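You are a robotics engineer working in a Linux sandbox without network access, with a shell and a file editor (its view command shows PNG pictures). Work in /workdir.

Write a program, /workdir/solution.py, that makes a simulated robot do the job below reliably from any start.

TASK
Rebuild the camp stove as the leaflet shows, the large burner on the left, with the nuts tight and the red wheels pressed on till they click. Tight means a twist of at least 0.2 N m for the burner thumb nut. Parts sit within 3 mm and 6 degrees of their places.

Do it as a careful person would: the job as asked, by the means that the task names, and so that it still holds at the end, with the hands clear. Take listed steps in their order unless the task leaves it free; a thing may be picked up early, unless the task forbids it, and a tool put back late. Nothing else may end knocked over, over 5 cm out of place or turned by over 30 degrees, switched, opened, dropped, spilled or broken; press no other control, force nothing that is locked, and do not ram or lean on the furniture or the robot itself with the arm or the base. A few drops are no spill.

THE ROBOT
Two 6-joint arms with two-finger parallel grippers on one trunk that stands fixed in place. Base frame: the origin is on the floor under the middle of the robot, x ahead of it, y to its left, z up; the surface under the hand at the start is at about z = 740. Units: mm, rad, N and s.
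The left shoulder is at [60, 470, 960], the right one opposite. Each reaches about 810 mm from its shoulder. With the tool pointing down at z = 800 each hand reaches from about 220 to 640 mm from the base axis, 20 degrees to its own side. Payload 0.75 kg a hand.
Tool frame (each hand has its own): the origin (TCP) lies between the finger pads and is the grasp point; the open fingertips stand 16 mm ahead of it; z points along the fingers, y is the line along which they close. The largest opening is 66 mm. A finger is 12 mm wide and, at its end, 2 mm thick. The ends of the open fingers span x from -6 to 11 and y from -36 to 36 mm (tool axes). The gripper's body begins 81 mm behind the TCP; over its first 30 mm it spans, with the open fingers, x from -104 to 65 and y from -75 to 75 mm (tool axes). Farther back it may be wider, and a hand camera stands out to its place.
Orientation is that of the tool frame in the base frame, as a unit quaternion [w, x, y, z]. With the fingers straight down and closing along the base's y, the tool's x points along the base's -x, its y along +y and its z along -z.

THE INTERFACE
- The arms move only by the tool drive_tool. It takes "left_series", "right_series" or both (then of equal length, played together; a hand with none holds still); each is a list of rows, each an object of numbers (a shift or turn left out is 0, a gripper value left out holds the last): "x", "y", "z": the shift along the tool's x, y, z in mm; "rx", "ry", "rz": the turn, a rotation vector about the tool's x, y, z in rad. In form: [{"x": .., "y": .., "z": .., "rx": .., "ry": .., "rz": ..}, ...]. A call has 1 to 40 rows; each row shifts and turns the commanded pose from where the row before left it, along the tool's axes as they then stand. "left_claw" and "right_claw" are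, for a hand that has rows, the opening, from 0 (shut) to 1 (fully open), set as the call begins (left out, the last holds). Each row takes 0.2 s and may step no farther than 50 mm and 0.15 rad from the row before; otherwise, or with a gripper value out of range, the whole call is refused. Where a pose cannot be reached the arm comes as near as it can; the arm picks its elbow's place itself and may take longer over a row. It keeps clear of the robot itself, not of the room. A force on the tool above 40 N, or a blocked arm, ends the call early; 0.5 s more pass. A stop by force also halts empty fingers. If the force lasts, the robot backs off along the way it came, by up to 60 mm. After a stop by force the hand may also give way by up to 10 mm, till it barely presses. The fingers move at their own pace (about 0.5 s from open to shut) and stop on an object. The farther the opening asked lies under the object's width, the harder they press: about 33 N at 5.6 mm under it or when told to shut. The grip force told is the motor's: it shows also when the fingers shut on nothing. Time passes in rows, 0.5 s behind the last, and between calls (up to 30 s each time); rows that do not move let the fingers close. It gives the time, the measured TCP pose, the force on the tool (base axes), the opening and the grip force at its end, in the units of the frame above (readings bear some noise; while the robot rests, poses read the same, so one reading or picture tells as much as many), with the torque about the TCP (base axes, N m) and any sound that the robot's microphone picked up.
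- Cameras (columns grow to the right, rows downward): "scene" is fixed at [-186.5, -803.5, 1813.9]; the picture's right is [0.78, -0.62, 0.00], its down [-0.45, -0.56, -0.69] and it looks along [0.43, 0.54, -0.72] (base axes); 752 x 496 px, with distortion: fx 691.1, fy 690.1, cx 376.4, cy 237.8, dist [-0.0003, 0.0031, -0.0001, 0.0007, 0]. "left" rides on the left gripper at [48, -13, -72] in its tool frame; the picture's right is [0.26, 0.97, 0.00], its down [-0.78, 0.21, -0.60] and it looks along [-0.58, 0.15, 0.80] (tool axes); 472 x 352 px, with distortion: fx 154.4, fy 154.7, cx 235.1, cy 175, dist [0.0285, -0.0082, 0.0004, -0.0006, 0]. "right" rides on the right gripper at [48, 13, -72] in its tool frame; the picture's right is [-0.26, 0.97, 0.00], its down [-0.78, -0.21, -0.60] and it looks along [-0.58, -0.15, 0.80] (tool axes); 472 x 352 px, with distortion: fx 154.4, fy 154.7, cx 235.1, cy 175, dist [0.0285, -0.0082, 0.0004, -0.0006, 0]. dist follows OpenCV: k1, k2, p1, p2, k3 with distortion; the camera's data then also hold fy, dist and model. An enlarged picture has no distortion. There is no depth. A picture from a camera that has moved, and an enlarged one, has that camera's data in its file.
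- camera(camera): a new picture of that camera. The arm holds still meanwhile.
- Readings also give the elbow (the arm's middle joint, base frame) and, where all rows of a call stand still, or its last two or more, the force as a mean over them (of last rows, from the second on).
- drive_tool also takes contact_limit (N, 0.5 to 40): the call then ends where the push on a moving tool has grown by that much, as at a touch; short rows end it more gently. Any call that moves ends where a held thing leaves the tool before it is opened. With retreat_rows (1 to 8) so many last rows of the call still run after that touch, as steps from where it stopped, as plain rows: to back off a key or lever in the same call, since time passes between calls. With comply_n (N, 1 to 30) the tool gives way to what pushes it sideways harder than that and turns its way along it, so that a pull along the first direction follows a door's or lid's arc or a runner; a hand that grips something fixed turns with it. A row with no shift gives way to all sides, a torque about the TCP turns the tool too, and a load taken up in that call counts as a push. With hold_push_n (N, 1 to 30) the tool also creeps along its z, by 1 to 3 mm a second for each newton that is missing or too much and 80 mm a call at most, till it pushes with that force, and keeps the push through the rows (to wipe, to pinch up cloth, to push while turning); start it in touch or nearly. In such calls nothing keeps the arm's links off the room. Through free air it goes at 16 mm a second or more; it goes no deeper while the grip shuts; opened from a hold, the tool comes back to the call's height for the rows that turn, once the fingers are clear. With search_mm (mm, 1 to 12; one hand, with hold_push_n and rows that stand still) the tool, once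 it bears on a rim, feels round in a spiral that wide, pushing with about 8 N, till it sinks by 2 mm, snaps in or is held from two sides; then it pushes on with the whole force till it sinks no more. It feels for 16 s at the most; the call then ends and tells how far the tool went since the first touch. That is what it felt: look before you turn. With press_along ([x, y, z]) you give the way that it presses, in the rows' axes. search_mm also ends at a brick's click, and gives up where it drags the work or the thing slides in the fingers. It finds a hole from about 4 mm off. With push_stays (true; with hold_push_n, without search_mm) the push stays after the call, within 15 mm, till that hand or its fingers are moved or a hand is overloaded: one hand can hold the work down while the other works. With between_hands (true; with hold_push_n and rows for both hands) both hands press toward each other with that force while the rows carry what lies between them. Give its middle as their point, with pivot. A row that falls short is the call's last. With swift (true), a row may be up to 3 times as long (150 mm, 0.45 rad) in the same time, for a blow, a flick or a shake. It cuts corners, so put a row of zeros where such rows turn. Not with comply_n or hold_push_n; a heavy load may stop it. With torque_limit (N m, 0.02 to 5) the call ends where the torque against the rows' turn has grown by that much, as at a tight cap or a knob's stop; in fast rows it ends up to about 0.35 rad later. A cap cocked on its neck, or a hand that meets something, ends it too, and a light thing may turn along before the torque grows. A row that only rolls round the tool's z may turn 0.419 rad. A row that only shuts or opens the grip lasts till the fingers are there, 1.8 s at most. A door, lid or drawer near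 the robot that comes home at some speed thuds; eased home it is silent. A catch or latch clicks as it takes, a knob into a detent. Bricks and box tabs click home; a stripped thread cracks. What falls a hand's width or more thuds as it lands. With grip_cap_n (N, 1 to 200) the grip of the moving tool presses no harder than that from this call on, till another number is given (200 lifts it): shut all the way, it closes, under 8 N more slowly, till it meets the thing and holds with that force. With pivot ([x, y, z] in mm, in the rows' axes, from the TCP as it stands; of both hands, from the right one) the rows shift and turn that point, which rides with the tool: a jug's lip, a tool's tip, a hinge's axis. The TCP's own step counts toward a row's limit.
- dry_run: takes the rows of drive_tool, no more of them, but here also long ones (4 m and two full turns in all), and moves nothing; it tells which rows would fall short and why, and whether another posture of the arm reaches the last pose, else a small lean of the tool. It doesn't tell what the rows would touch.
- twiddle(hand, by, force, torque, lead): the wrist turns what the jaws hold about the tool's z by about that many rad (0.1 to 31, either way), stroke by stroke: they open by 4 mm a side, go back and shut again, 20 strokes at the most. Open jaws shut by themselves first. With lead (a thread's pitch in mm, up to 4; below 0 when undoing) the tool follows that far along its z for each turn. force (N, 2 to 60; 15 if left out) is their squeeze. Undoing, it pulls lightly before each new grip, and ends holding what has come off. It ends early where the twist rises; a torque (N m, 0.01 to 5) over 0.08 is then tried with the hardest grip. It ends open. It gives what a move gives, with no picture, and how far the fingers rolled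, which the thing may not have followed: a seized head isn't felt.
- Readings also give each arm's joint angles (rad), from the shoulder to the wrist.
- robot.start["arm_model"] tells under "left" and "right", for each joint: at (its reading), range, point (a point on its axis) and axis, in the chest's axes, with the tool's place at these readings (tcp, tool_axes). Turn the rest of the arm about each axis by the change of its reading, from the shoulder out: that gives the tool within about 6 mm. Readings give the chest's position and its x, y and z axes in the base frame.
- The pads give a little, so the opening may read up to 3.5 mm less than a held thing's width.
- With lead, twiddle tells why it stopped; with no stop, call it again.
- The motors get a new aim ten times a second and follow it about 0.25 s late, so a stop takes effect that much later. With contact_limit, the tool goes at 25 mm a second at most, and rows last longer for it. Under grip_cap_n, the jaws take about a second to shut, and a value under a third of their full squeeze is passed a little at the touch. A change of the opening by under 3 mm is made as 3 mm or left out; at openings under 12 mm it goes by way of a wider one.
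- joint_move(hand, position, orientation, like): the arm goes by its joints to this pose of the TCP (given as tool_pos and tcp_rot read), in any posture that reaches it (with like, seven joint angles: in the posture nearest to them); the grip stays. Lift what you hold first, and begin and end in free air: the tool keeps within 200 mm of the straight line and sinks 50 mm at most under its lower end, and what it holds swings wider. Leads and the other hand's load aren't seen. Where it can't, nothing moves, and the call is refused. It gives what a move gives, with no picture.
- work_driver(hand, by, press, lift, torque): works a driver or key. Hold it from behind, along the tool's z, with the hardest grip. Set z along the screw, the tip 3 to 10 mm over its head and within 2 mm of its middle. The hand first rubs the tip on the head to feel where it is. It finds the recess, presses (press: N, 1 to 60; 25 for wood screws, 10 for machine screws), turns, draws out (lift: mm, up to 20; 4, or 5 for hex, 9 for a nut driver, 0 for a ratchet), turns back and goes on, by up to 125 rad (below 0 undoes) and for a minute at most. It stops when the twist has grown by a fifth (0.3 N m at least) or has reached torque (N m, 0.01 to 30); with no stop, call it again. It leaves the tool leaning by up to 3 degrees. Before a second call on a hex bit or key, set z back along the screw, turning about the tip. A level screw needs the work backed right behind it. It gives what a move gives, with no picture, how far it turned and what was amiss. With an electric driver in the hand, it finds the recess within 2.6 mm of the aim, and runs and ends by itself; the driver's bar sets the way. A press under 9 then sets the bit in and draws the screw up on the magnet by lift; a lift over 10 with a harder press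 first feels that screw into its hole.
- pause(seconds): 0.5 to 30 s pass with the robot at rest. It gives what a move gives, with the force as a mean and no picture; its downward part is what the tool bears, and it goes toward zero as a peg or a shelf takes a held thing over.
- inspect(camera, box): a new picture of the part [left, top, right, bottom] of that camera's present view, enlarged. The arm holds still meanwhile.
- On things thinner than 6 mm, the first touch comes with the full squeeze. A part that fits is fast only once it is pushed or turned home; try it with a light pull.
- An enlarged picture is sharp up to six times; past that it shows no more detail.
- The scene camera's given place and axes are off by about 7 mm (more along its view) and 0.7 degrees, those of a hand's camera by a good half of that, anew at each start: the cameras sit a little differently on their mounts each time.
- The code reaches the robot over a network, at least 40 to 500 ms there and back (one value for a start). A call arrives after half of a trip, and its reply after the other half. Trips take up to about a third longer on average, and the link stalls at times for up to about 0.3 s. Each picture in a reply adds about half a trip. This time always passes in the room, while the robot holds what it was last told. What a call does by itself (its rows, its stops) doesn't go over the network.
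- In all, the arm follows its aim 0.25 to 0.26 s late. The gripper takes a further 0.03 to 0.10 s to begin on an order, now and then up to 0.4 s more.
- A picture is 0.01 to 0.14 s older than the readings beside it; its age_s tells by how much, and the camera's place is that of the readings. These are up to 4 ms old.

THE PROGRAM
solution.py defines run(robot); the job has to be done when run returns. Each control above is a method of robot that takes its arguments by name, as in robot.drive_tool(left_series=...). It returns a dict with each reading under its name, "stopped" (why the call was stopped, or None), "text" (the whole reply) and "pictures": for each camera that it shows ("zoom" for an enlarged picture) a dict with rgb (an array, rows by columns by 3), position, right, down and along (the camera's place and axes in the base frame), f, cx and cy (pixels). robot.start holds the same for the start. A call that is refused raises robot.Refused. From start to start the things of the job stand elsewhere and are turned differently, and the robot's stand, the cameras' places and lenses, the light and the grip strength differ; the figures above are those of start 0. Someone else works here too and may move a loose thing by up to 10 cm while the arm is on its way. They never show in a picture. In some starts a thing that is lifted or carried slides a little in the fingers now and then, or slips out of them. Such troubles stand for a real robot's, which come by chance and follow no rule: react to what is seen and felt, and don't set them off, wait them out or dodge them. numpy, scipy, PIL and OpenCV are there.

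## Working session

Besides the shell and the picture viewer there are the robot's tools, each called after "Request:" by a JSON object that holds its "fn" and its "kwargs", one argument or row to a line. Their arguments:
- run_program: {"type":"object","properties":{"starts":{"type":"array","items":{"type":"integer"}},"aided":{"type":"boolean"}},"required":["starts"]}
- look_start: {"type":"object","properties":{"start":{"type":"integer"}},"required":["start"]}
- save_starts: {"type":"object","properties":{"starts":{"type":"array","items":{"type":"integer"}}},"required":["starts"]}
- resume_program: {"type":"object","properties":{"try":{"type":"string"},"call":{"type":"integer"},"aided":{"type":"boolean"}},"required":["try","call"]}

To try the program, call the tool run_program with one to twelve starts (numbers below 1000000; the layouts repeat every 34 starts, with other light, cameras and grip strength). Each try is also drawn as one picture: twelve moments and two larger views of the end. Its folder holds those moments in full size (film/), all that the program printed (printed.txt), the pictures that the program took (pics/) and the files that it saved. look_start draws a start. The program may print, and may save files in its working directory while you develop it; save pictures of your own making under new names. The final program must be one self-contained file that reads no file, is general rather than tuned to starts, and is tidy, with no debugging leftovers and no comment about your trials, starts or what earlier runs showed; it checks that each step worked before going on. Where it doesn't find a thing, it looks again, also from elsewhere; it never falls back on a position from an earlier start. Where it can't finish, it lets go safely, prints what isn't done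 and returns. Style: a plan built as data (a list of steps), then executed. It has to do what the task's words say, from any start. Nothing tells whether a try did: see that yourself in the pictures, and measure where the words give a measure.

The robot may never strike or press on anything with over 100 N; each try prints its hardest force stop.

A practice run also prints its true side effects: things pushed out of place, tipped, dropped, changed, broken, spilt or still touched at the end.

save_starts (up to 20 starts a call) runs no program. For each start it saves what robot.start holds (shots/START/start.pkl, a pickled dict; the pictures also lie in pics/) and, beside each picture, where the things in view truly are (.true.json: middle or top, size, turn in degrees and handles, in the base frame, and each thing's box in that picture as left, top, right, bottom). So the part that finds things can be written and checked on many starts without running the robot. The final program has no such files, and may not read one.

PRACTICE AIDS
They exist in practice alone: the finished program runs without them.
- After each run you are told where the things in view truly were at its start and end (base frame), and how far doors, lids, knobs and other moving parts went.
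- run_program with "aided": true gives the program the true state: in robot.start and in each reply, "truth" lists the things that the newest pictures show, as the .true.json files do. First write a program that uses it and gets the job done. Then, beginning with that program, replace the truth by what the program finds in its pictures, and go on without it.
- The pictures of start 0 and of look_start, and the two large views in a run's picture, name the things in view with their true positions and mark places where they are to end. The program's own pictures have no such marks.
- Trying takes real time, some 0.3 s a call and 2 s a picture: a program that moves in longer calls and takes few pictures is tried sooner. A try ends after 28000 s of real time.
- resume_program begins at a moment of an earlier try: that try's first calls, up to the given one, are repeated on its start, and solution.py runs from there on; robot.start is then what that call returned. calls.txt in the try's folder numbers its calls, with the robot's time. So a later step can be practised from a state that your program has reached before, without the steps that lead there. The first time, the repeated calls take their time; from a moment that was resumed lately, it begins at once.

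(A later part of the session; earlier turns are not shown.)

Request:
{"fn": "run_program", "kwargs": {
  "starts": [48,34,35,40,43,44,45,50,51,53,54,57]
}}

```text
start 48: the program ran to its end; ended at 2087 s after 1116 calls; force stops 0; side effects: none; picture: runs/029_start48/film.png
truly, at the start (base frame, mm): stove body middle [560.0, -9.0, 792.0], turned 175.0 degrees; large burner dish middle [746.0, 218.0, 754.0], turned -47.0 degrees; large ribbed ring middle [585.0, 198.0, 752.0], turned 109.0 degrees; large plain ring middle [471.0, 291.0, 752.0], turned -88.0 degrees; large ribbed ring middle [561.0, 295.0, 752.0], turned -88.0 degrees; large burner plate middle [354.0, 430.0, 744.0], turned -153.0 degrees; pan support middle [676.0, 422.0, 781.0], turned 163.0 degrees; small burner dish middle [476.0, -339.0, 754.0], turned -55.0 degrees; small ribbed ring middle [549.0, -201.0, 752.0], turned -57.0 degrees; small plain ring middle [457.0, -171.0, 744.0], turned 75.0 degrees; small ribbed ring middle [590.0, -350.0, 752.0], turned -15.0 degrees; small burner plate middle [418.0, -441.0, 752.0], turned 70.0 degrees; pan support middle [726.0, -399.0, 779.0], turned -30.0 degrees; burner thumb nut middle [503.0, 420.0, 752.0], turned -173.0 degrees; gas control wheel middle [380.0, 345.0, 748.0], turned 108.0 degrees; burner thumb nut middle [523.0, -501.0, 746.0], turned -120.0 degrees
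truly, at the end (base frame, mm): stove body middle [560.0, -9.0, 792.0], turned 175.0 degrees; large burner dish middle [639.0, -30.0, 799.0], turned -77.0 degrees; large ribbed ring middle [638.0, -31.0, 825.0], turned 89.0 degrees; large plain ring middle [639.0, -31.0, 817.0], turned -110.0 degrees; large burner plate middle [638.0, -31.0, 833.0], turned 167.0 degrees; pan support middle [479.0, -19.0, 821.0], turned 85.0 degrees; small burner dish middle [479.0, -17.0, 799.0], turned -72.0 degrees; small ribbed ring middle [479.0, -17.0, 809.0], turned -45.0 degrees; small plain ring middle [480.0, -17.0, 817.0], turned 85.0 degrees; small ribbed ring middle [479.0, -17.0, 825.0], turned -4.0 degrees; small burner plate middle [479.0, -17.0, 833.0], turned 80.0 degrees; pan support middle [638.0, -31.0, 821.0], turned -5.0 degrees; burner thumb nut middle [479.0, -17.0, 842.0], turned -35.0 degrees; gas control wheel middle [487.0, 72.0, 800.0], turned 8.0 degrees; burner thumb nut middle [638.0, -31.0, 843.0], turned 169.0 degrees; gas control wheel middle [646.0, 58.0, 800.0], turned -65.0 degrees
The stove is rebuilt.

start 34: the program ran to its end; ended at 1721 s after 883 calls; force stops 0; side effects: none; picture: runs/029_start34/film.png
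truly, at the start (base frame, mm): stove body middle [448.0, 68.0, 792.0], turned -89.0 degrees; large burner dish middle [588.0, 309.0, 754.0], turned -85.0 degrees; large ribbed ring middle [455.0, 282.0, 752.0], turned 72.0 degrees; large plain ring middle [295.0, 115.0, 744.0], turned 5.0 degrees; large ribbed ring middle [435.0, 390.0, 752.0], turned -95.0 degrees; large burner plate middle [296.0, 349.0, 751.0], turned -150.0 degrees; pan support middle [617.0, 507.0, 778.0], turned 84.0 degrees; small burner dish middle [629.0, -64.0, 746.0], turned 120.0 degrees; small ribbed ring middle [397.0, -161.0, 752.0], turned -149.0 degrees; small plain ring middle [298.0, -2.0, 744.0], turned 169.0 degrees; small ribbed ring middle [445.0, -262.0, 752.0], turned 88.0 degrees; small burner plate middle [277.0, -378.0, 744.0], turned -149.0 degrees; pan support middle [615.0, -315.0, 779.0], turned 153.0 degrees; burner thumb nut middle [407.0, 461.0, 754.0], turned -52.0 degrees; gas control wheel middle [359.0, 530.0, 753.0], turned 15.0 degrees; burner thumb nut middle [491.0, -390.0, 746.0], turned -100.0 degrees
truly, at the end (base frame, mm): stove body middle [444.0, 66.0, 792.0], turned -90.0 degrees; large burner dish middle [459.0, 145.0, 799.0], turned -109.0 degrees; large ribbed ring middle [460.0, 146.0, 825.0], turned 92.0 degrees; large plain ring middle [459.0, 146.0, 817.0], turned -37.0 degrees; large ribbed ring middle [460.0, 145.0, 809.0], turned -126.0 degrees; large burner plate middle [460.0, 145.0, 833.0], turned 137.0 degrees; pan support middle [458.0, 145.0, 821.0], turned -1.0 degrees; small burner dish middle [460.0, -14.0, 799.0], turned 102.0 degrees; small ribbed ring middle [460.0, -14.0, 809.0], turned 169.0 degrees; small plain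 ring middle [459.0, -14.0, 817.0], turned 104.0 degrees; small ribbed ring middle [460.0, -14.0, 825.0], turned 136.0 degrees; small burner plate middle [459.0, -14.0, 833.0], turned -95.0 degrees; pan support middle [460.0, -13.0, 821.0], turned -180.0 degrees; burner thumb nut middle [459.0, 146.0, 843.0], turned -117.0 degrees; gas control wheel middle [369.0, 146.0, 800.0], turned -79.0 degrees; burner thumb nut middle [459.0, -14.0, 843.0], turned -64.0 degrees
fit the small plate as layer 5: the right arm stopped: stopped in row 8 (right hand): the held thing left the tool; the commanded pose is now the measured one
screw the thumb nut tight on the large burner: the fingers missed the thumb nut
screw the thumb nut tight on the large burner: the thumb nut is not where it was
The stove is rebuilt.

start 35: the program ran to its end; ended at 1775 s after 967 calls; force stops 0; side effects: none; picture: runs/029_start35/film.png
truly, at the start (base frame, mm): stove body middle [450.0, -122.0, 792.0], turned 180.0 degrees; large burner dish middle [580.0, 145.0, 754.0], turned -7.0 degrees; large ribbed ring middle [468.0, 102.0, 752.0], turned -155.0 degrees; large plain ring middle [353.0, 201.0, 752.0], turned 86.0 degrees; large ribbed ring middle [426.0, 217.0, 752.0], turned -90.0 degrees; large burner plate middle [284.0, 122.0, 750.0], turned -21.0 degrees; pan support middle [538.0, 277.0, 781.0], turned -90.0 degrees; small burner dish middle [534.0, -381.0, 754.0], turned 26.0 degrees; small ribbed ring middle [422.0, -286.0, 752.0], turned -118.0 degrees; small plain ring middle [293.0, -569.0, 744.0], turned -94.0 degrees; small ribbed ring middle [404.0, -464.0, 752.0], turned 174.0 degrees; small burner plate middle [439.0, -584.0, 744.0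], turned -85.0 degrees; pan support middle [573.0, -521.0, 779.0], turned 98.0 degrees; burner thumb nut middle [442.0, 293.0, 754.0], turned -66.0 degrees; gas control wheel middle [304.0, 324.0, 756.0], turned -72.0 degrees; burner thumb nut middle [351.0, -588.0, 746.0], turned 43.0 degrees
truly, at the end (base frame, mm): stove body middle [454.0, -122.0, 792.0], turned -179.0 degrees; large burner dish middle [534.0, -136.0, 799.0], turned -37.0 degrees; large ribbed ring middle [535.0, -135.0, 809.0], turned 158.0 degrees; large plain ring middle [534.0, -136.0, 817.0], turned 16.0 degrees; large ribbed ring middle [534.0, -136.0, 825.0], turned -157.0 degrees; large burner plate middle [535.0, -136.0, 833.0], turned -42.0 degrees; pan support middle [375.0, -140.0, 821.0], turned -179.0 degrees; small burner dish middle [374.0, -138.0, 799.0], turned 63.0 degrees; small ribbed ring middle [375.0, -138.0, 809.0], turned -101.0 degrees; small plain ring middle [375.0, -138.0, 817.0], turned -37.0 degrees; small ribbed ring middle [375.0, -138.0, 825.0], turned -162.0 degrees; small burner plate middle [375.0, -138.0, 833.0], turned -30.0 degrees; pan support middle [535.0, -136.0, 821.0], turned -179.0 degrees; burner thumb nut middle [375.0, -138.0, 843.0], turned 158.0 degrees; gas control wheel middle [533.0, -46.0, 800.0], turned -173.0 degrees; burner thumb nut middle [535.0, -136.0, 843.0], turned 134.0 degrees
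fit the large dish as layer 1: the large dish needs another grasp
fit the large dish as layer 1: the large dish does not come within reach
fit the large ribbed ring as layer 4: the large ribbed ring is not where it was
The stove is rebuilt.

start 40: the program ran to its end; ended at 1928 s after 1008 calls; force stops 0; side effects: none; picture: runs/029_start40/film.png
truly, at the start (base frame, mm): stove body middle [534.0, 26.0, 792.0], turned 0.0 degrees; large burner dish middle [665.0, 199.0, 753.0], turned 1.0 degrees; large ribbed ring middle [494.0, 205.0, 752.0], turned -91.0 degrees; large plain ring middle [394.0, 425.0, 750.0], turned 157.0 degrees; large ribbed ring middle [482.0, 292.0, 752.0], turned -91.0 degrees; large burner plate middle [397.0, 314.0, 752.0], turned -157.0 degrees; pan support middle [673.0, 329.0, 780.0], turned 99.0 degrees; small burner dish middle [590.0, -261.0, 754.0], turned -87.0 degrees; small ribbed ring middle [470.0, -241.0, 752.0], turned -28.0 degrees; small plain ring middle [335.0, -125.0, 744.0], turned -105.0 degrees; small ribbed ring middle [480.0, -340.0, 752.0], turned -87.0 degrees; small burner plate middle [489.0, -473.0, 749.0], turned 131.0 degrees; pan support middle [678.0, -404.0, 779.0], turned -149.0 degrees; burner thumb nut middle [501.0, 350.0, 754.0], turned 157.0 degrees; gas control wheel middle [320.0, 430.0, 748.0], turned -54.0 degrees; burner thumb nut middle [425.0, -331.0, 754.0], turned 123.0 degrees
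truly, at the end (base frame, mm): stove body middle [534.0, 31.0, 792.0], turned 3.0 degrees; large burner dish middle [453.0, 42.0, 799.0], turned 3.0 degrees; large ribbed ring middle [453.0, 42.0, 809.0], turned -110.0 degrees; large plain ring middle [453.0, 41.0, 817.0], turned 25.0 degrees; large ribbed ring middle [453.0, 41.0, 825.0], turned -166.0 degrees; large burner plate middle [454.0, 41.0, 833.0], turned 113.0 degrees; pan support middle [614.0, 50.0, 821.0], turned 93.0 degrees; small burner dish middle [613.0, 51.0, 799.0], turned -78.0 degrees; small ribbed ring middle [613.0, 51.0, 809.0], turned -59.0 degrees; small plain ring middle [613.0, 51.0, 817.0], turned -118.0 degrees; small ribbed ring middle [613.0, 51.0, 825.0], turned -118.0 degrees; small burner plate middle [613.0, 52.0, 833.0], turned -160.0 degrees; pan support middle [455.0, 42.0, 821.0], turned -87.0 degrees; burner thumb nut middle [613.0, 51.0, 842.0], turned 37.0 degrees; gas control wheel middle [619.0, -39.0, 800.0], turned 172.0 degrees; burner thumb nut middle [453.0, 41.0, 843.0], turned -162.0 degrees
fit the small ribbed ring as layer 4: the small ribbed ring is not where it was
The stove is rebuilt.

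start 43: the program ran to its end; ended at 1605 s after 862 calls; force stops 0; side effects: none; picture: runs/029_start43/film.png
truly, at the start (base frame, mm): stove body middle [465.0, -25.0, 792.0], turned -90.0 degrees; large burner dish middle [563.0, 259.0, 754.0], turned -13.0 degrees; large ribbed ring middle [430.0, 184.0, 752.0], turned -162.0 degrees; large plain ring middle [307.0, 355.0, 752.0], turned 170.0 degrees; large ribbed ring middle [425.0, 287.0, 752.0], turned -90.0 degrees; large burner plate middle [289.0, -66.0, 744.0], turned 128.0 degrees; pan support middle [533.0, 416.0, 781.0], turned 128.0 degrees; small burner dish middle [643.0, -197.0, 746.0], turned -98.0 degrees; small ribbed ring middle [428.0, -269.0, 752.0], turned 90.0 degrees; small plain ring middle [425.0, -494.0, 744.0], turned -76.0 degrees; small ribbed ring middle [468.0, -367.0, 752.0], turned -161.0 degrees; small burner plate middle [579.0, -378.0, 752.0], turned -87.0 degrees; pan support middle [554.0, -491.0, 778.0], turned -105.0 degrees; burner thumb nut middle [378.0, 395.0, 754.0], turned -147.0 degrees; gas control wheel middle [365.0, 445.0, 748.0], turned 6.0 degrees; burner thumb nut middle [362.0, -359.0, 754.0], turned 77.0 degrees
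truly, at the end (base frame, mm): stove body middle [463.0, -27.0, 792.0], turned -91.0 degrees; large burner dish middle [480.0, 53.0, 799.0], turned -25.0 degrees; large ribbed ring middle [480.0, 52.0, 809.0], turned -146.0 degrees; large burner plate middle [479.0, 54.0, 833.0], turned 123.0 degrees; pan support middle [479.0, 52.0, 821.0], turned 89.0 degrees; small burner dish middle [476.0, -106.0, 799.0], turned -69.0 degrees; small ribbed ring middle [476.0, -106.0, 825.0], turned 73.0 degrees; small plain ring middle [476.0, -107.0, 817.0], turned -55.0 degrees; small ribbed ring middle [477.0, -106.0, 809.0], turned -144.0 degrees; small burner plate middle [476.0, -106.0, 833.0], turned -56.0 degrees; pan support middle [477.0, -106.0, 821.0], turned -1.0 degrees; gas control wheel middle [389.0, 55.0, 800.0], turned 1.0 degrees; burner thumb nut middle [477.0, -107.0, 842.0], turned 54.0 degrees; gas control wheel middle [387.0, -105.0, 800.0], turned 147.0 degrees; large burner board middle [450.0, 285.0, 744.0], turned -90.0 degrees; small burner board middle [450.0, -335.0, 744.0], turned -90.0 degrees
fit the large dish as layer 1: the fingers did not get down to the large dish
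fit the large dish as layer 1: the large dish is not where it was
The stove is rebuilt.

start 44: the program ran to its end; ended at 2702 s after 1213 calls; force stops 0; side effects: none; picture: runs/029_start44/film.png
truly, at the start (base frame, mm): stove body middle [548.0, 14.0, 792.0], turned 171.0 degrees; large burner dish middle [588.0, 213.0, 754.0], turned -90.0 degrees; large ribbed ring middle [426.0, 194.0, 752.0], turned -171.0 degrees; large plain ring middle [385.0, 287.0, 752.0], turned -90.0 degrees; large ribbed ring middle [475.0, 287.0, 752.0], turned -90.0 degrees; large burner plate middle [343.0, 192.0, 752.0], turned -164.0 degrees; pan support middle [560.0, 418.0, 780.0], turned -7.0 degrees; small burner dish middle [606.0, -190.0, 752.0], turned 139.0 degrees; small ribbed ring middle [499.0, -203.0, 752.0], turned 7.0 degrees; small plain ring middle [308.0, -455.0, 744.0], turned -145.0 degrees; small ribbed ring middle [505.0, -308.0, 752.0], turned -120.0 degrees; small burner plate middle [384.0, -211.0, 752.0], turned 125.0 degrees; pan support middle [690.0, -320.0, 779.0], turned 114.0 degrees; burner thumb nut middle [465.0, 403.0, 754.0], turned 96.0 degrees; gas control wheel middle [354.0, 381.0, 756.0], turned 56.0 degrees; burner thumb nut middle [519.0, -480.0, 746.0], turned -178.0 degrees
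truly, at the end (base frame, mm): stove body middle [544.0, 5.0, 792.0], turned 168.0 degrees; large burner dish middle [619.0, -25.0, 799.0], turned -55.0 degrees; large ribbed ring middle [619.0, -26.0, 809.0], turned -103.0 degrees; large plain ring middle [619.0, -26.0, 817.0], turned -169.0 degrees; large ribbed ring middle [619.0, -25.0, 825.0], turned 132.0 degrees; large burner plate middle [618.0, -25.0, 833.0], turned -50.0 degrees; pan support middle [463.0, 6.0, 821.0], turned -102.0 degrees; small burner dish middle [462.0, 7.0, 799.0], turned 120.0 degrees; small ribbed ring middle [463.0, 7.0, 809.0], turned -4.0 degrees; small plain ring middle [462.0, 7.0, 817.0], turned 144.0 degrees; small ribbed ring middle [462.0, 6.0, 825.0], turned -156.0 degrees; small burner plate middle [462.0, 6.0, 833.0], turned 66.0 degrees; pan support middle [619.0, -26.0, 821.0], turned 168.0 degrees; burner thumb nut middle [462.0, 7.0, 842.0], turned -43.0 degrees; gas control wheel middle [481.0, 95.0, 800.0], turned -88.0 degrees; burner thumb nut middle [619.0, -26.0, 843.0], turned 94.0 degrees
fit the large plain ring as layer 3: the large plain ring does not go on
screw the thumb nut tight on the large burner: the thumb nut is not on its stud
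screw the thumb nut tight on the large burner: the thumb nut is not on its stud
screw the thumb nut tight on the small burner: the fingers missed the thumb nut
set a pan support round the large burner: the pan support is not where it was
press a red wheel on for the large burner: the red wheel has tipped in the fingers
The stove is rebuilt.

start 45: the program ran to its end; ended at 1962 s after 951 calls; force stops 0; side effects: none; picture: runs/029_start45/film.png
truly, at the start (base frame, mm): stove body middle [515.0, 25.0, 792.0], turned -90.0 degrees; large burner dish middle [529.0, 448.0, 754.0], turned -14.0 degrees; large ribbed ring middle [552.0, 262.0, 752.0], turned -97.0 degrees; large plain ring middle [392.0, 256.0, 752.0], turned 62.0 degrees; large ribbed ring middle [475.0, 337.0, 752.0], turned -90.0 degrees; large burner plate middle [385.0, 483.0, 748.0], turned 81.0 degrees; pan support middle [681.0, 416.0, 778.0], turned -81.0 degrees; small burner dish middle [683.0, -101.0, 746.0], turned 157.0 degrees; small ribbed ring middle [522.0, -179.0, 752.0], turned -62.0 degrees; small plain ring middle [316.0, -314.0, 744.0], turned -89.0 degrees; small ribbed ring middle [445.0, -343.0, 752.0], turned -156.0 degrees; small burner plate middle [546.0, -461.0, 744.0], turned 55.0 degrees; pan support middle [686.0, -342.0, 778.0], turned -61.0 degrees; burner thumb nut middle [391.0, 418.0, 754.0], turned -105.0 degrees; gas control wheel middle [317.0, 417.0, 748.0], turned 42.0 degrees; burner thumb nut middle [527.0, -357.0, 754.0], turned -54.0 degrees
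truly, at the end (base frame, mm): stove body middle [524.0, 20.0, 792.0], turned -91.0 degrees; large burner dish middle [539.0, 99.0, 799.0], turned -50.0 degrees; large ribbed ring middle [540.0, 99.0, 809.0], turned -137.0 degrees; large plain ring middle [540.0, 100.0, 817.0], turned 74.0 degrees; large ribbed ring middle [540.0, 100.0, 825.0], turned -169.0 degrees; large burner plate middle [540.0, 100.0, 833.0], turned -91.0 degrees; pan support middle [541.0, 98.0, 821.0], turned -91.0 degrees; small burner dish middle [537.0, -60.0, 799.0], turned 142.0 degrees; small ribbed ring middle [537.0, -60.0, 809.0], turned -94.0 degrees; small plain ring middle [537.0, -60.0, 817.0], turned 174.0 degrees; small ribbed ring middle [537.0, -60.0, 825.0], turned 149.0 degrees; small burner plate middle [537.0, -59.0, 833.0], turned 124.0 degrees; pan support middle [539.0, -61.0, 821.0], turned -1.0 degrees; burner thumb nut middle [540.0, 100.0, 843.0], turned -99.0 degrees; burner thumb nut middle [538.0, -60.0, 843.0], turned -9.0 degrees; gas control wheel middle [448.0, -59.0, 800.0], turned -158.0 degrees
fit the large ribbed ring as layer 4: the left arm stopped: stopped in row 4 (left hand): the held thing left the tool; the commanded pose is now the measured one
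screw the thumb nut tight on the large burner: out of the left arm's reach
The stove is rebuilt.

start 50: the program ran to its end; ended at 1906 s after 993 calls; force stops 0; side effects: none; picture: runs/029_start50/film.png
truly, at the start (base frame, mm): stove body middle [515.0, -75.0, 792.0], turned -90.0 degrees; large burner dish middle [606.0, 168.0, 754.0], turned -89.0 degrees; large ribbed ring middle [468.0, 165.0, 752.0], turned 82.0 degrees; large plain ring middle [402.0, 237.0, 752.0], turned -89.0 degrees; large ribbed ring middle [492.0, 239.0, 752.0], turned -89.0 degrees; large burner plate middle [349.0, 51.0, 744.0], turned -89.0 degrees; pan support middle [663.0, 320.0, 780.0], turned 137.0 degrees; small burner dish middle [647.0, -300.0, 754.0], turned 123.0 degrees; small ribbed ring middle [484.0, -269.0, 752.0], turned -178.0 degrees; small plain ring middle [395.0, -426.0, 752.0], turned 84.0 degrees; small ribbed ring middle [534.0, -394.0, 752.0], turned 125.0 degrees; small burner plate middle [413.0, -319.0, 752.0], turned -104.0 degrees; pan support middle [672.0, -447.0, 779.0], turned -82.0 degrees; burner thumb nut middle [448.0, 350.0, 754.0], turned 20.0 degrees; gas control wheel middle [316.0, 358.0, 748.0], turned 61.0 degrees; burner thumb nut middle [484.0, -542.0, 746.0], turned -78.0 degrees
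truly, at the end (base frame, mm): stove body middle [516.0, -67.0, 792.0], turned -86.0 degrees; large burner dish middle [525.0, 13.0, 799.0], turned -92.0 degrees; large burner plate middle [525.0, 13.0, 833.0], turned -80.0 degrees; pan support middle [526.0, 13.0, 821.0], turned 94.0 degrees; small burner dish middle [536.0, -146.0, 799.0], turned 146.0 degrees; small ribbed ring middle [537.0, -146.0, 825.0], turned 128.0 degrees; small plain ring middle [537.0, -146.0, 817.0], turned 102.0 degrees; small ribbed ring middle [536.0, -146.0, 809.0], turned 148.0 degrees; small burner plate middle [537.0, -145.0, 833.0], turned -107.0 degrees; pan support middle [537.0, -146.0, 821.0], turned 4.0 degrees; burner thumb nut middle [525.0, 13.0, 843.0], turned 20.0 degrees; gas control wheel middle [435.0, 7.0, 800.0], turned 137.0 degrees; burner thumb nut middle [536.0, -146.0, 843.0], turned -60.0 degrees; gas control wheel middle [447.0, -153.0, 800.0], turned 0.0 degrees; small burner board middle [500.0, -385.0, 744.0], turned -90.0 degrees; large burner board middle [517.0, 238.0, 744.0], turned -89.0 degrees
fit the large ribbed ring as layer 2: the fingers did not get down to the large ribbed ring
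fit the large ribbed ring as layer 4: the large ribbed ring is not where it was
The stove is rebuilt.

start 51: the program ran to its end; ended at 1613 s after 894 calls; force stops 0; side effects: none; picture: runs/029_start51/film.png
truly, at the start (base frame, mm): stove body middle [465.0, -75.0, 792.0], turned -90.0 degrees; large burner dish middle [551.0, 158.0, 754.0], turned 110.0 degrees; large ribbed ring middle [438.0, 150.0, 752.0], turned -90.0 degrees; large plain ring middle [281.0, 51.0, 744.0], turned 79.0 degrees; large ribbed ring middle [425.0, 237.0, 752.0], turned -90.0 degrees; large burner plate middle [307.0, 341.0, 752.0], turned -68.0 degrees; pan support middle [594.0, 356.0, 778.0], turned 3.0 degrees; small burner dish middle [446.0, -489.0, 754.0], turned 75.0 degrees; small ribbed ring middle [445.0, -296.0, 752.0], turned -122.0 degrees; small plain ring middle [370.0, -280.0, 752.0], turned -174.0 degrees; small ribbed ring middle [503.0, -375.0, 752.0], turned 25.0 degrees; small burner plate middle [303.0, -191.0, 744.0], turned 47.0 degrees; pan support middle [628.0, -468.0, 779.0], turned 67.0 degrees; burner thumb nut middle [358.0, 409.0, 746.0], turned 106.0 degrees; gas control wheel middle [274.0, 239.0, 748.0], turned 66.0 degrees; burner thumb nut middle [364.0, -414.0, 754.0], turned 56.0 degrees
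truly, at the end (base frame, mm): stove body middle [461.0, -75.0, 792.0], turned -89.0 degrees; large burner dish middle [473.0, 5.0, 799.0], turned 36.0 degrees; large ribbed ring middle [474.0, 5.0, 809.0], turned -70.0 degrees; large burner plate middle [473.0, 6.0, 833.0], turned -21.0 degrees; pan support middle [475.0, 4.0, 821.0], turned -89.0 degrees; small burner dish middle [478.0, -154.0, 799.0], turned 118.0 degrees; small ribbed ring middle [478.0, -154.0, 825.0], turned -148.0 degrees; small plain ring middle [478.0, -154.0, 817.0], turned 158.0 degrees; small ribbed ring middle [477.0, -154.0, 809.0], turned 44.0 degrees; small burner plate middle [477.0, -154.0, 833.0], turned 80.0 degrees; pan support middle [478.0, -155.0, 821.0], turned 92.0 degrees; burner thumb nut middle [474.0, 5.0, 843.0], turned 107.0 degrees; gas control wheel middle [384.0, 3.0, 800.0], turned -23.0 degrees; burner thumb nut middle [478.0, -155.0, 843.0], turned 82.0 degrees; gas control wheel middle [388.0, -157.0, 800.0], turned -119.0 degrees; small burner board middle [474.0, -386.0, 744.0], turned -88.0 degrees
fit the large dish as layer 1: the fingers missed the large dish
fit the large dish as layer 1: the large dish is not where it was
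The stove is rebuilt.

start 53: the program ran to its end; ended at 1607 s after 926 calls; force stops 0; side effects: none; picture: runs/029_start53/film.png
truly, at the start (base frame, mm): stove body middle [515.0, -75.0, 792.0], turned -90.0 degrees; large burner dish middle [676.0, 158.0, 751.0], turned 173.0 degrees; large ribbed ring middle [531.0, 144.0, 752.0], turned -78.0 degrees; large plain ring middle [337.0, 242.0, 750.0], turned 68.0 degrees; large ribbed ring middle [469.0, 267.0, 752.0], turned -61.0 degrees; large burner plate middle [353.0, 131.0, 752.0], turned 118.0 degrees; pan support middle [675.0, 324.0, 778.0], turned 149.0 degrees; small burner dish middle [605.0, -311.0, 754.0], turned -92.0 degrees; small ribbed ring middle [500.0, -311.0, 752.0], turned 22.0 degrees; small plain ring middle [405.0, -491.0, 752.0], turned 16.0 degrees; small ribbed ring middle [490.0, -381.0, 752.0], turned -92.0 degrees; small burner plate middle [351.0, -146.0, 744.0], turned 134.0 degrees; pan support middle [632.0, -482.0, 780.0], turned -54.0 degrees; gas control wheel middle [334.0, 359.0, 753.0], turned -139.0 degrees; burner thumb nut middle [425.0, -416.0, 754.0], turned -85.0 degrees; gas control wheel middle [319.0, -465.0, 748.0], turned 49.0 degrees
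truly, at the end (base frame, mm): stove body middle [514.0, -73.0, 792.0], turned -89.0 degrees; large burner dish middle [529.0, 7.0, 799.0], turned 170.0 degrees; large ribbed ring middle [528.0, 6.0, 809.0], turned -56.0 degrees; large plain ring middle [528.0, 6.0, 817.0], turned 171.0 degrees; large ribbed ring middle [529.0, 7.0, 825.0], turned -124.0 degrees; large burner plate middle [529.0, 6.0, 833.0], turned 85.0 degrees; pan support middle [528.0, 5.0, 821.0], turned 90.0 degrees; small burner dish middle [530.0, -153.0, 799.0], turned -76.0 degrees; small ribbed ring middle [530.0, -153.0, 809.0], turned 31.0 degrees; small plain ring middle [529.0, -153.0, 817.0], turned 30.0 degrees; small ribbed ring middle [530.0, -153.0, 825.0], turned -83.0 degrees; small burner plate middle [529.0, -153.0, 833.0], turned 134.0 degrees; pan support middle [530.0, -153.0, 821.0], turned 1.0 degrees; burner thumb nut middle [528.0, 7.0, 843.0], turned 90.0 degrees; gas control wheel middle [438.0, 6.0, 800.0], turned 68.0 degrees; burner thumb nut middle [530.0, -153.0, 843.0], turned -7.0 degrees
press a red wheel on for the small burner: the red wheel needs another grasp
press a red wheel on for the small burner: the red wheel has tipped in the fingers
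The stove is rebuilt.

start 54: the program ran to its end; ended at 1750 s after 920 calls; force stops 0; side effects: none; picture: runs/029_start54/film.png
truly, at the start (base frame, mm): stove body middle [515.0, -25.0, 792.0], turned -90.0 degrees; large burner dish middle [628.0, 283.0, 754.0], turned 104.0 degrees; large ribbed ring middle [454.0, 209.0, 752.0], turned -113.0 degrees; large plain ring middle [359.0, 206.0, 752.0], turned -156.0 degrees; large ribbed ring middle [475.0, 287.0, 752.0], turned -90.0 degrees; large burner plate middle [349.0, 19.0, 744.0], turned 17.0 degrees; pan support middle [485.0, 418.0, 780.0], turned 176.0 degrees; small burner dish middle [654.0, -267.0, 754.0], turned -70.0 degrees; small ribbed ring middle [471.0, -271.0, 752.0], turned 61.0 degrees; small plain ring middle [373.0, -139.0, 744.0], turned -86.0 degrees; small ribbed ring middle [456.0, -382.0, 752.0], turned 61.0 degrees; small burner plate middle [318.0, -352.0, 744.0], turned 51.0 degrees; pan support middle [609.0, -461.0, 780.0], turned 6.0 degrees; burner thumb nut middle [383.0, 447.0, 746.0], turned 19.0 degrees; gas control wheel middle [353.0, 378.0, 756.0], turned -33.0 degrees; burner thumb nut middle [485.0, -492.0, 746.0], turned -134.0 degrees
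truly, at the end (base frame, mm): stove body middle [512.0, -31.0, 792.0], turned -93.0 degrees; large burner dish middle [531.0, 48.0, 799.0], turned 77.0 degrees; large ribbed ring middle [531.0, 48.0, 809.0], turned -154.0 degrees; large plain ring middle [531.0, 48.0, 817.0], turned 144.0 degrees; large ribbed ring middle [531.0, 49.0, 825.0], turned -158.0 degrees; large burner plate middle [531.0, 49.0, 833.0], turned -10.0 degrees; pan support middle [532.0, 48.0, 821.0], turned 87.0 degrees; small burner dish middle [524.0, -111.0, 799.0], turned -55.0 degrees; small ribbed ring middle [524.0, -111.0, 809.0], turned 98.0 degrees; small plain ring middle [524.0, -112.0, 817.0], turned -75.0 degrees; small ribbed ring middle [524.0, -111.0, 825.0], turned 109.0 degrees; small burner plate middle [523.0, -111.0, 833.0], turned -99.0 degrees; pan support middle [525.0, -111.0, 821.0], turned 87.0 degrees; burner thumb nut middle [531.0, 48.0, 843.0], turned -117.0 degrees; gas control wheel middle [441.0, 52.0, 800.0], turned -42.0 degrees; burner thumb nut middle [524.0, -112.0, 842.0], turned -100.0 degrees
screw the thumb nut tight on the small burner: the fingers missed the thumb nut
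The stove is rebuilt.

start 57: the program ran to its end; ended at 1618 s after 828 calls; force stops 0; side effects: none; picture: runs/029_start57/film.png
truly, at the start (base frame, mm): stove body middle [465.0, -25.0, 792.0], turned -90.0 degrees; large burner dish middle [538.0, 213.0, 754.0], turned -90.0 degrees; large ribbed ring middle [412.0, 196.0, 752.0], turned 133.0 degrees; large plain ring middle [646.0, 116.0, 744.0], turned 92.0 degrees; large ribbed ring middle [425.0, 287.0, 752.0], turned -90.0 degrees; large burner plate middle [306.0, 61.0, 744.0], turned 24.0 degrees; pan support middle [608.0, 404.0, 778.0], turned -76.0 degrees; small burner dish middle [614.0, -266.0, 753.0], turned 129.0 degrees; small ribbed ring middle [513.0, -264.0, 752.0], turned 86.0 degrees; small plain ring middle [290.0, -306.0, 749.0], turned 154.0 degrees; small ribbed ring middle [446.0, -321.0, 752.0], turned 137.0 degrees; small burner plate middle [617.0, -137.0, 744.0], turned -77.0 degrees; pan support middle [557.0, -464.0, 780.0], turned -93.0 degrees; gas control wheel middle [268.0, 267.0, 748.0], turned -126.0 degrees; burner thumb nut middle [364.0, -362.0, 754.0], turned 115.0 degrees; gas control wheel middle [268.0, -393.0, 748.0], turned 54.0 degrees
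truly, at the end (base frame, mm): stove body middle [464.0, -23.0, 792.0], turned -90.0 degrees; large burner dish middle [479.0, 56.0, 799.0], turned -119.0 degrees; large ribbed ring middle [478.0, 56.0, 809.0], turned 149.0 degrees; large plain ring middle [478.0, 57.0, 817.0], turned 91.0 degrees; large ribbed ring middle [479.0, 57.0, 825.0], turned -178.0 degrees; large burner plate middle [479.0, 58.0, 833.0], turned -7.0 degrees; pan support middle [478.0, 57.0, 821.0], turned -90.0 degrees; small burner dish middle [479.0, -103.0, 799.0], turned 165.0 degrees; small ribbed ring middle [479.0, -102.0, 809.0], turned 96.0 degrees; small plain ring middle [479.0, -103.0, 817.0], turned 10.0 degrees; small ribbed ring middle [480.0, -103.0, 825.0], turned 131.0 degrees; small burner plate middle [479.0, -102.0, 833.0], turned -64.0 degrees; pan support middle [479.0, -102.0, 821.0], turned 1.0 degrees; burner thumb nut middle [478.0, 57.0, 843.0], turned 35.0 degrees; gas control wheel middle [388.0, 56.0, 800.0], turned -5.0 degrees; burner thumb nut middle [479.0, -103.0, 843.0], turned 90.0 degrees
fit the large dish as layer 1: the left arm stopped: stopped in row 1 (left hand): the held thing left the tool; the commanded pose is now the measured one
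The stove is rebuilt.
```

```bash
cd /workdir && cat runs/029_start44/printed.txt | tail -12; ls runs/029_start44; grep -n -B14 -A10 TROUBLE runs/029_start44/say.txt | cut -c1-170 | grep -v "local stove" | head -190
```

```text
fit the large plain ring as layer 3: the large plain ring does not go on
screw the thumb nut tight on the large burner: the thumb nut is not on its stud
screw the thumb nut tight on the large burner: the thumb nut is not on its stud
screw the thumb nut tight on the small burner: the fingers missed the thumb nut
set a pan support round the large burner: the pan support is not where it was
press a red wheel on for the large burner: the red wheel has tipped in the fingers
The stove is rebuilt.
calls.txt
film
film.png
log.pkl
pics
printed.txt
say.txt
solution.py
118-[179 431s]   down [ 2.4  -1.2  12.06] [-3.7  4.3  4.8]
119-[180 431s]   in hand 0.72 0.72 0.72 147 [ 0.22  0.06 -0.07  0.01 -0.08 -0.  ] 53.20
120-[180 431s]   arrived [ 0.93  0.14 11.49]
121-[183 436s]   in hand 0.75 0.76 0.75 146 [-0.13 -0.01  0.05  0.07  0.02 -0.  ] 53.20
123-[186 443s]   down [ 2.97 -1.57 11.45] [ 3.8 -3.8  5.1]
124-[187 443s]   in hand 0.74 0.75 0.74 147 [-0.07  0.01  0.01 -0.06  0.02 -0.  ] 53.20
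125-[187 443s]   arrived [ 1.25 -0.09 10.96]
126-[190 449s]   in hand 0.78 0.79 0.78 146 [ 0.25 -0.01 -0.06  0.02 -0.11 -0.  ] 53.20
128-[196 461s]   down [ 2.45 -0.86 12.01] [-6.7  5.6  5.6]
129-[197 461s]   in hand 0.75 0.75 0.75 146 [-0.24 -0.    0.11 -0.04 -0.24 -0.  ] 53.20
130-[197 461s]   arrived [ 0.58  0.72 11.62]
131:[198 464s] TROUBLE the large plain ring does not go on
132-[203 470s]   in hand 0.78 0.78 0.78 146 [ 0.12  0.01 -0.04 -0.01 -0.02 -0.  ] 53.20
133-[207 483s]   down [3.61 0.35 4.03] [-14.2   5.1   4.6]
134-[208 485s]   down [ 5.33 -0.97  1.9 ] [-14.    3.6   5.4]
135-[213 496s]   refound stove 0.86 1111 [ 0.28 -0.14 -0.04 -0.05  0.03 -0.01]
136-[213 496s]    way cost 11.15 60
137-[213 496s] fetch large plain ring left Grasp 0.90 [670. 160. 744.] direct
138-[215 503s]   close look large plain ring 0.73 [674.29 159.52 743.7 ] [ 4.29 -0.48 -0.3 ] 0.10
139-[219 512s]   down [ 0.95 -0.98  2.52] [-10.1   4.6   4.9]
140-[220 514s]   down [ 4.44 -1.4   1.59] [-6.6  3.5  4.4]
141-[221 516s]   down [ 4.78 -2.98  1.08] [-12.9   4.5   6.1]
--
295-[475 1082s]   level [-2.08 -1.27 -3.29]
296-[477 1086s]    grip 23.80 [-0.26 -2.97  1.49] -0.05
297-[479 1090s]    stroke 19 23.96 [ 1.91 -2.71  2.01] []
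298-[483 1100s]    grip 23.80 [ 0.63 -0.54  1.12] -0.08
299-[485 1104s]    stroke 19 22.82 [ 2.56 -3.18  1.33] []
300-[489 1113s]    grip 23.50 [1.25 1.07 2.88] -0.05
301-[490 1116s]    stroke 14 21.98 [ 3.35 -2.21  3.43] []
302-[493 1123s]   level [-0.68  1.55  4.36]
303-[495 1127s]    grip 23.80 [ 1.36  0.96 -1.13] 0.01
304-[496 1130s]    stroke 14 21.14 [ 3.55 -2.98 -0.28] []
305-[500 1139s]    grip 23.50 [ 0.17 -1.51  1.1 ] -0.08
306-[501 1141s]    stroke 14 20.30 [ 2.13 -3.5   1.17] []
308-[504 1147s]   on seat thumb nut 0.54 [-0.38  3.06  3.94 -0.55 -0.59 -0.01]
309:[504 1147s] TROUBLE the thumb nut is not on its stud
310-[512 1169s]   refound stove 0.86 1033 [ 1.71  4.49  0.16  0.03  0.05 -1.6 ]
312-[515 1183s]   on seat thumb nut 0.68 [-0.03 -0.03  2.61  0.23 -0.32  0.  ]
313-[515 1183s] tighten right 0.80 15
315-[517 1188s]   on seat thumb nut 0.69 [0.44 0.11 3.2  0.37 0.33 0.01]
317-[520 1195s]   down [ 0.62 -0.65  1.62] [1.8 0.6 2.7]
318-[521 1197s]   down [ 0.15 -0.6   0.37] [-12.8  -7.2   2.5]
319-[522 1199s]    grip 23.80 [ 0.05 -0.2   0.38] 0.07
--
349-[581 1334s]    grip 23.50 [0.59 0.33 0.42] -0.02
350-[582 1336s]    stroke 14 10.78 [-0.23  0.2   0.84] []
351-[585 1343s]   level [0.45 0.83 3.25]
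352-[587 1347s]    grip 23.50 [ 0.63  0.76 -1.29] -0.07
353-[588 1349s]    stroke 14 9.94 [ 0.37  0.03 -0.98] []
354-[591 1357s]   level [ 3.26 -0.08  4.95]
355-[593 1361s]    grip 23.80 [ 2.31  3.41 -1.73] 0.00
356-[594 1363s]    stroke 14 9.10 [ 2.03 -2.81 -1.05] []
357-[597 1370s]   level [2.87 1.6  5.14]
358-[598 1372s]   level [ 2.19  0.88 -2.6 ]
359-[600 1376s]    grip 23.80 [1.68 1.93 0.59] 0.01
360-[601 1379s]    stroke 14 8.26 [ 3.19 -2.81  0.86] []
362-[604 1384s]   on seat thumb nut 0.54 [-0.35  3.49  1.72 -1.59 -1.14 -0.02]
363:[604 1384s] TROUBLE the thumb nut is not on its stud
364-[612 1406s]   refound stove 0.86 1039 [ 0.85  3.07 -0.19  0.02  0.02 -1.16]
366-[615 1420s]   on seat thumb nut 0.72 [ 0.34  0.5   1.22  0.32 -0.14  0.  ]
367-[615 1420s] tighten right 0.80 15
369-[617 1425s]   on seat thumb nut 0.65 [0.58 0.38 1.25 0.04 0.16 0.  ]
371-[620 1432s]   down [-0.4  -0.37 -0.46] [2.8 0.9 3. ]
372-[621 1434s]    grip 23.80 [-0.16 -0.38 -0.84] -0.05
373-[622 1436s]    stroke 14 11.02 [-0.33  0.33 -0.55] []
--
471-[883 1975s]   level [ 0.37 -3.19  4.61]
472-[885 1979s]    grip 23.20 [-0.79 -3.08 -0.48] 0.01
473-[888 1987s]    stroke 42 11.67 [ 3.53  1.25 -0.27] []
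475-[891 1995s]   on seat thumb nut 0.70 [-0.17 -0.05  1.21  0.48  0.19  0.01]
477-[893 2000s]    grip 23.50 [-0.44 -0.94 -0.21] -0.04
478-[897 2009s]    stroke 44 8.97 [ 2.44  1.14 -0.04] []
479-[900 2018s]   level [-1.49  0.57  3.91]
480-[901 2020s]   level [-1.72  1.68 -3.27]
481-[902 2022s]   level [-2.47  1.75  5.41]
482-[903 2024s]   level [-3.63  1.18 -2.57]
483-[904 2026s]   level [-4.38 -0.69  6.81]
484-[905 2028s]    grip 0.00 [-5.42 -1.91 10.68] -0.01
485:[905 2028s] TROUBLE the fingers missed the thumb nut
486-[912 2041s]   refound stove 0.86 1012 [ 0.69  0.67  0.26  0.04  0.09 -0.16]
487-[912 2041s] tighten right 0.62 40
489-[915 2055s]   on seat thumb nut 0.73 [-0.2   0.35  1.09  0.3   0.05  0.  ]
491-[919 2064s]   down [-0.84 -0.41 -1.34] [-2.2 -2.5  3.8]
492-[920 2066s]    grip 23.80 [ 0.16 -0.03 -1.7 ] -0.02
493-[924 2075s]    stroke 39 6.63 [-0.11  0.06 -1.43] [-6, 5]
494-[928 2086s]    grip 23.50 [-0.86 -1.73  2.05] -0.10
495-[935 2098s]    stroke 39 4.29 [-0.69 -1.18  1.64] [-11, -14, -10, -13, -14, -14, -1]
--
502-[958 2143s]   level [ 1.07 -0.66  3.4 ]
503-[960 2147s]    grip 23.20 [0.81 0.69 0.73] -0.13
504-[999 2202s]    stroke 39 -0.39 [-2.07  2.06  1.21] [18, 11, 19, 25, 11, 24, 20, 16, 21, 16, 30, 27, 28, 24, 24, 19, 30, 26, 17, 17, 16, 28, 13, 17, 5, 7, 2, 9, 18, 32
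505-[1001 2209s] tight after 9.36 -0.39
507-[1004 2213s]   on seat thumb nut 0.69 [-0.2   0.28 -0.25  0.05  0.11  0.01]
509-[1007 2227s]   refound stove 0.87 1011 [ 0.19  0.18 -0.15  0.04  0.05  0.32]
510-[1007 2227s] checkpoint 13
511-[1007 2227s] STEP set a pan support round the large burner
512-[1007 2227s]    way cost 2.15 1.18
513-[1007 2227s]    way cost 4.95 1.79
514-[1007 2227s] fetch pan support right Grasp 0.62 [ 672.95 -303.32  779.25] direct
515-[1010 2240s]   close look pan support 0.04 [ 675.08 -303.07  777.07] [ 2.13  0.25 -2.18] 7.15
516:[1010 2240s] TROUBLE the pan support is not where it was
517-[1018 2262s]   refound stove 0.87 1020 [ 0.07  0.07 -0.14  0.01  0.01 -0.01]
519-[1021 2276s]   on seat pan support 0.06 [-2.01 -0.15 -1.75 -0.79  3.97 -1.05]
521-[1023 2281s]   on seat pan support 0.08 [-3.67 -4.46 -0.86 -1.37  1.29 -0.3 ]
523-[1025 2288s]   on seat pan support 0.08 [-3.43  2.33  0.76  0.04  0.29  3.56]
524-[1027 2294s]   part pan support [ 732.82 -335.46  773.99] 1.11 0.80
525-[1027 2294s]    way cost 4.96 2.36
526-[1027 2294s]    way cost 2.12 1.18
--
564-[1097 2448s]   down [2.87 1.05 2.33] [-3.7 -5.5  2.4]
565-[1098 2450s]   down [3.78 1.32 1.45] [-7.1 -9.1  4.6]
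566-[1099 2452s]   down [4.85 2.01 1.12] [-5.2 -4.9  6.6]
567-[1102 2458s]    way cost 3.43 1.45
568-[1102 2458s]    way cost 2.30 1.65
569-[1102 2458s] fetch red wheel left Grasp 0.62 [ 340.  -100.   748.5] direct
570-[1105 2472s]   close look red wheel 0.65 [345.41 -96.55 747.56] [ 5.41  3.45 -0.94] 6.73
571-[1108 2479s]   down [ 1.22 -2.95  1.26] [-4.1 12.2  3.4]
572-[1109 2481s]   gripped 30.80 32 [ 1.2  -3.04  1.26]
573-[1113 2490s]   in hand 0.76 0.76 0.76 79 [ 1.74  0.47  0.84  0.11 -0.04 -0.  ] 30.80
575-[1119 2501s]   down [ 3.49 -1.61  6.89] [-9.5  6.6  5.6]
576-[1120 2503s]   down [ 5.23 -3.74  4.85] [-16.2   9.9   7.3]
577-[1121 2503s]   in hand 0.37 0.60 0.70 56 [-2.49 -0.09 -0.53  0.03 22.14 -0.26] 30.50
578:[1121 2503s] TROUBLE the red wheel has tipped in the fingers
579-[1126 2511s]   in hand 0.65 0.73 0.65 58 [ 0.02 -0.16  0.08 -0.16 -1.94  0.  ] 30.50
580-[1130 2521s]   down [-1.48  0.41 -0.45] [ 1.2 -1.3  2.9]
581-[1135 2530s]   refound stove 0.81 878 [ 0.1   0.12  0.2  -0.02  0.01 -0.02]
582-[1135 2530s]    way cost 9.40 1.58
583-[1135 2530s]    way cost 3.22 1.65
584-[1135 2530s] fetch red wheel left Grasp 0.70 [580.  80. 796.] direct
585-[1137 2538s]   close look red wheel 0.79 [577.66  81.15 794.71] [-2.34  1.15 -1.29] 0.34
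586-[1140 2544s]   down [-2.06  1.16 -2.65] [-2.1  0.9  3.2]
587-[1141 2546s]   gripped 30.80 32 [-2.49  0.41 -2.96]
588-[1145 2553s]   in hand 0.78 0.78 0.78 73 [ 0.95  0.22  1.37 -0.09 -0.05  0.  ] 30.80
```

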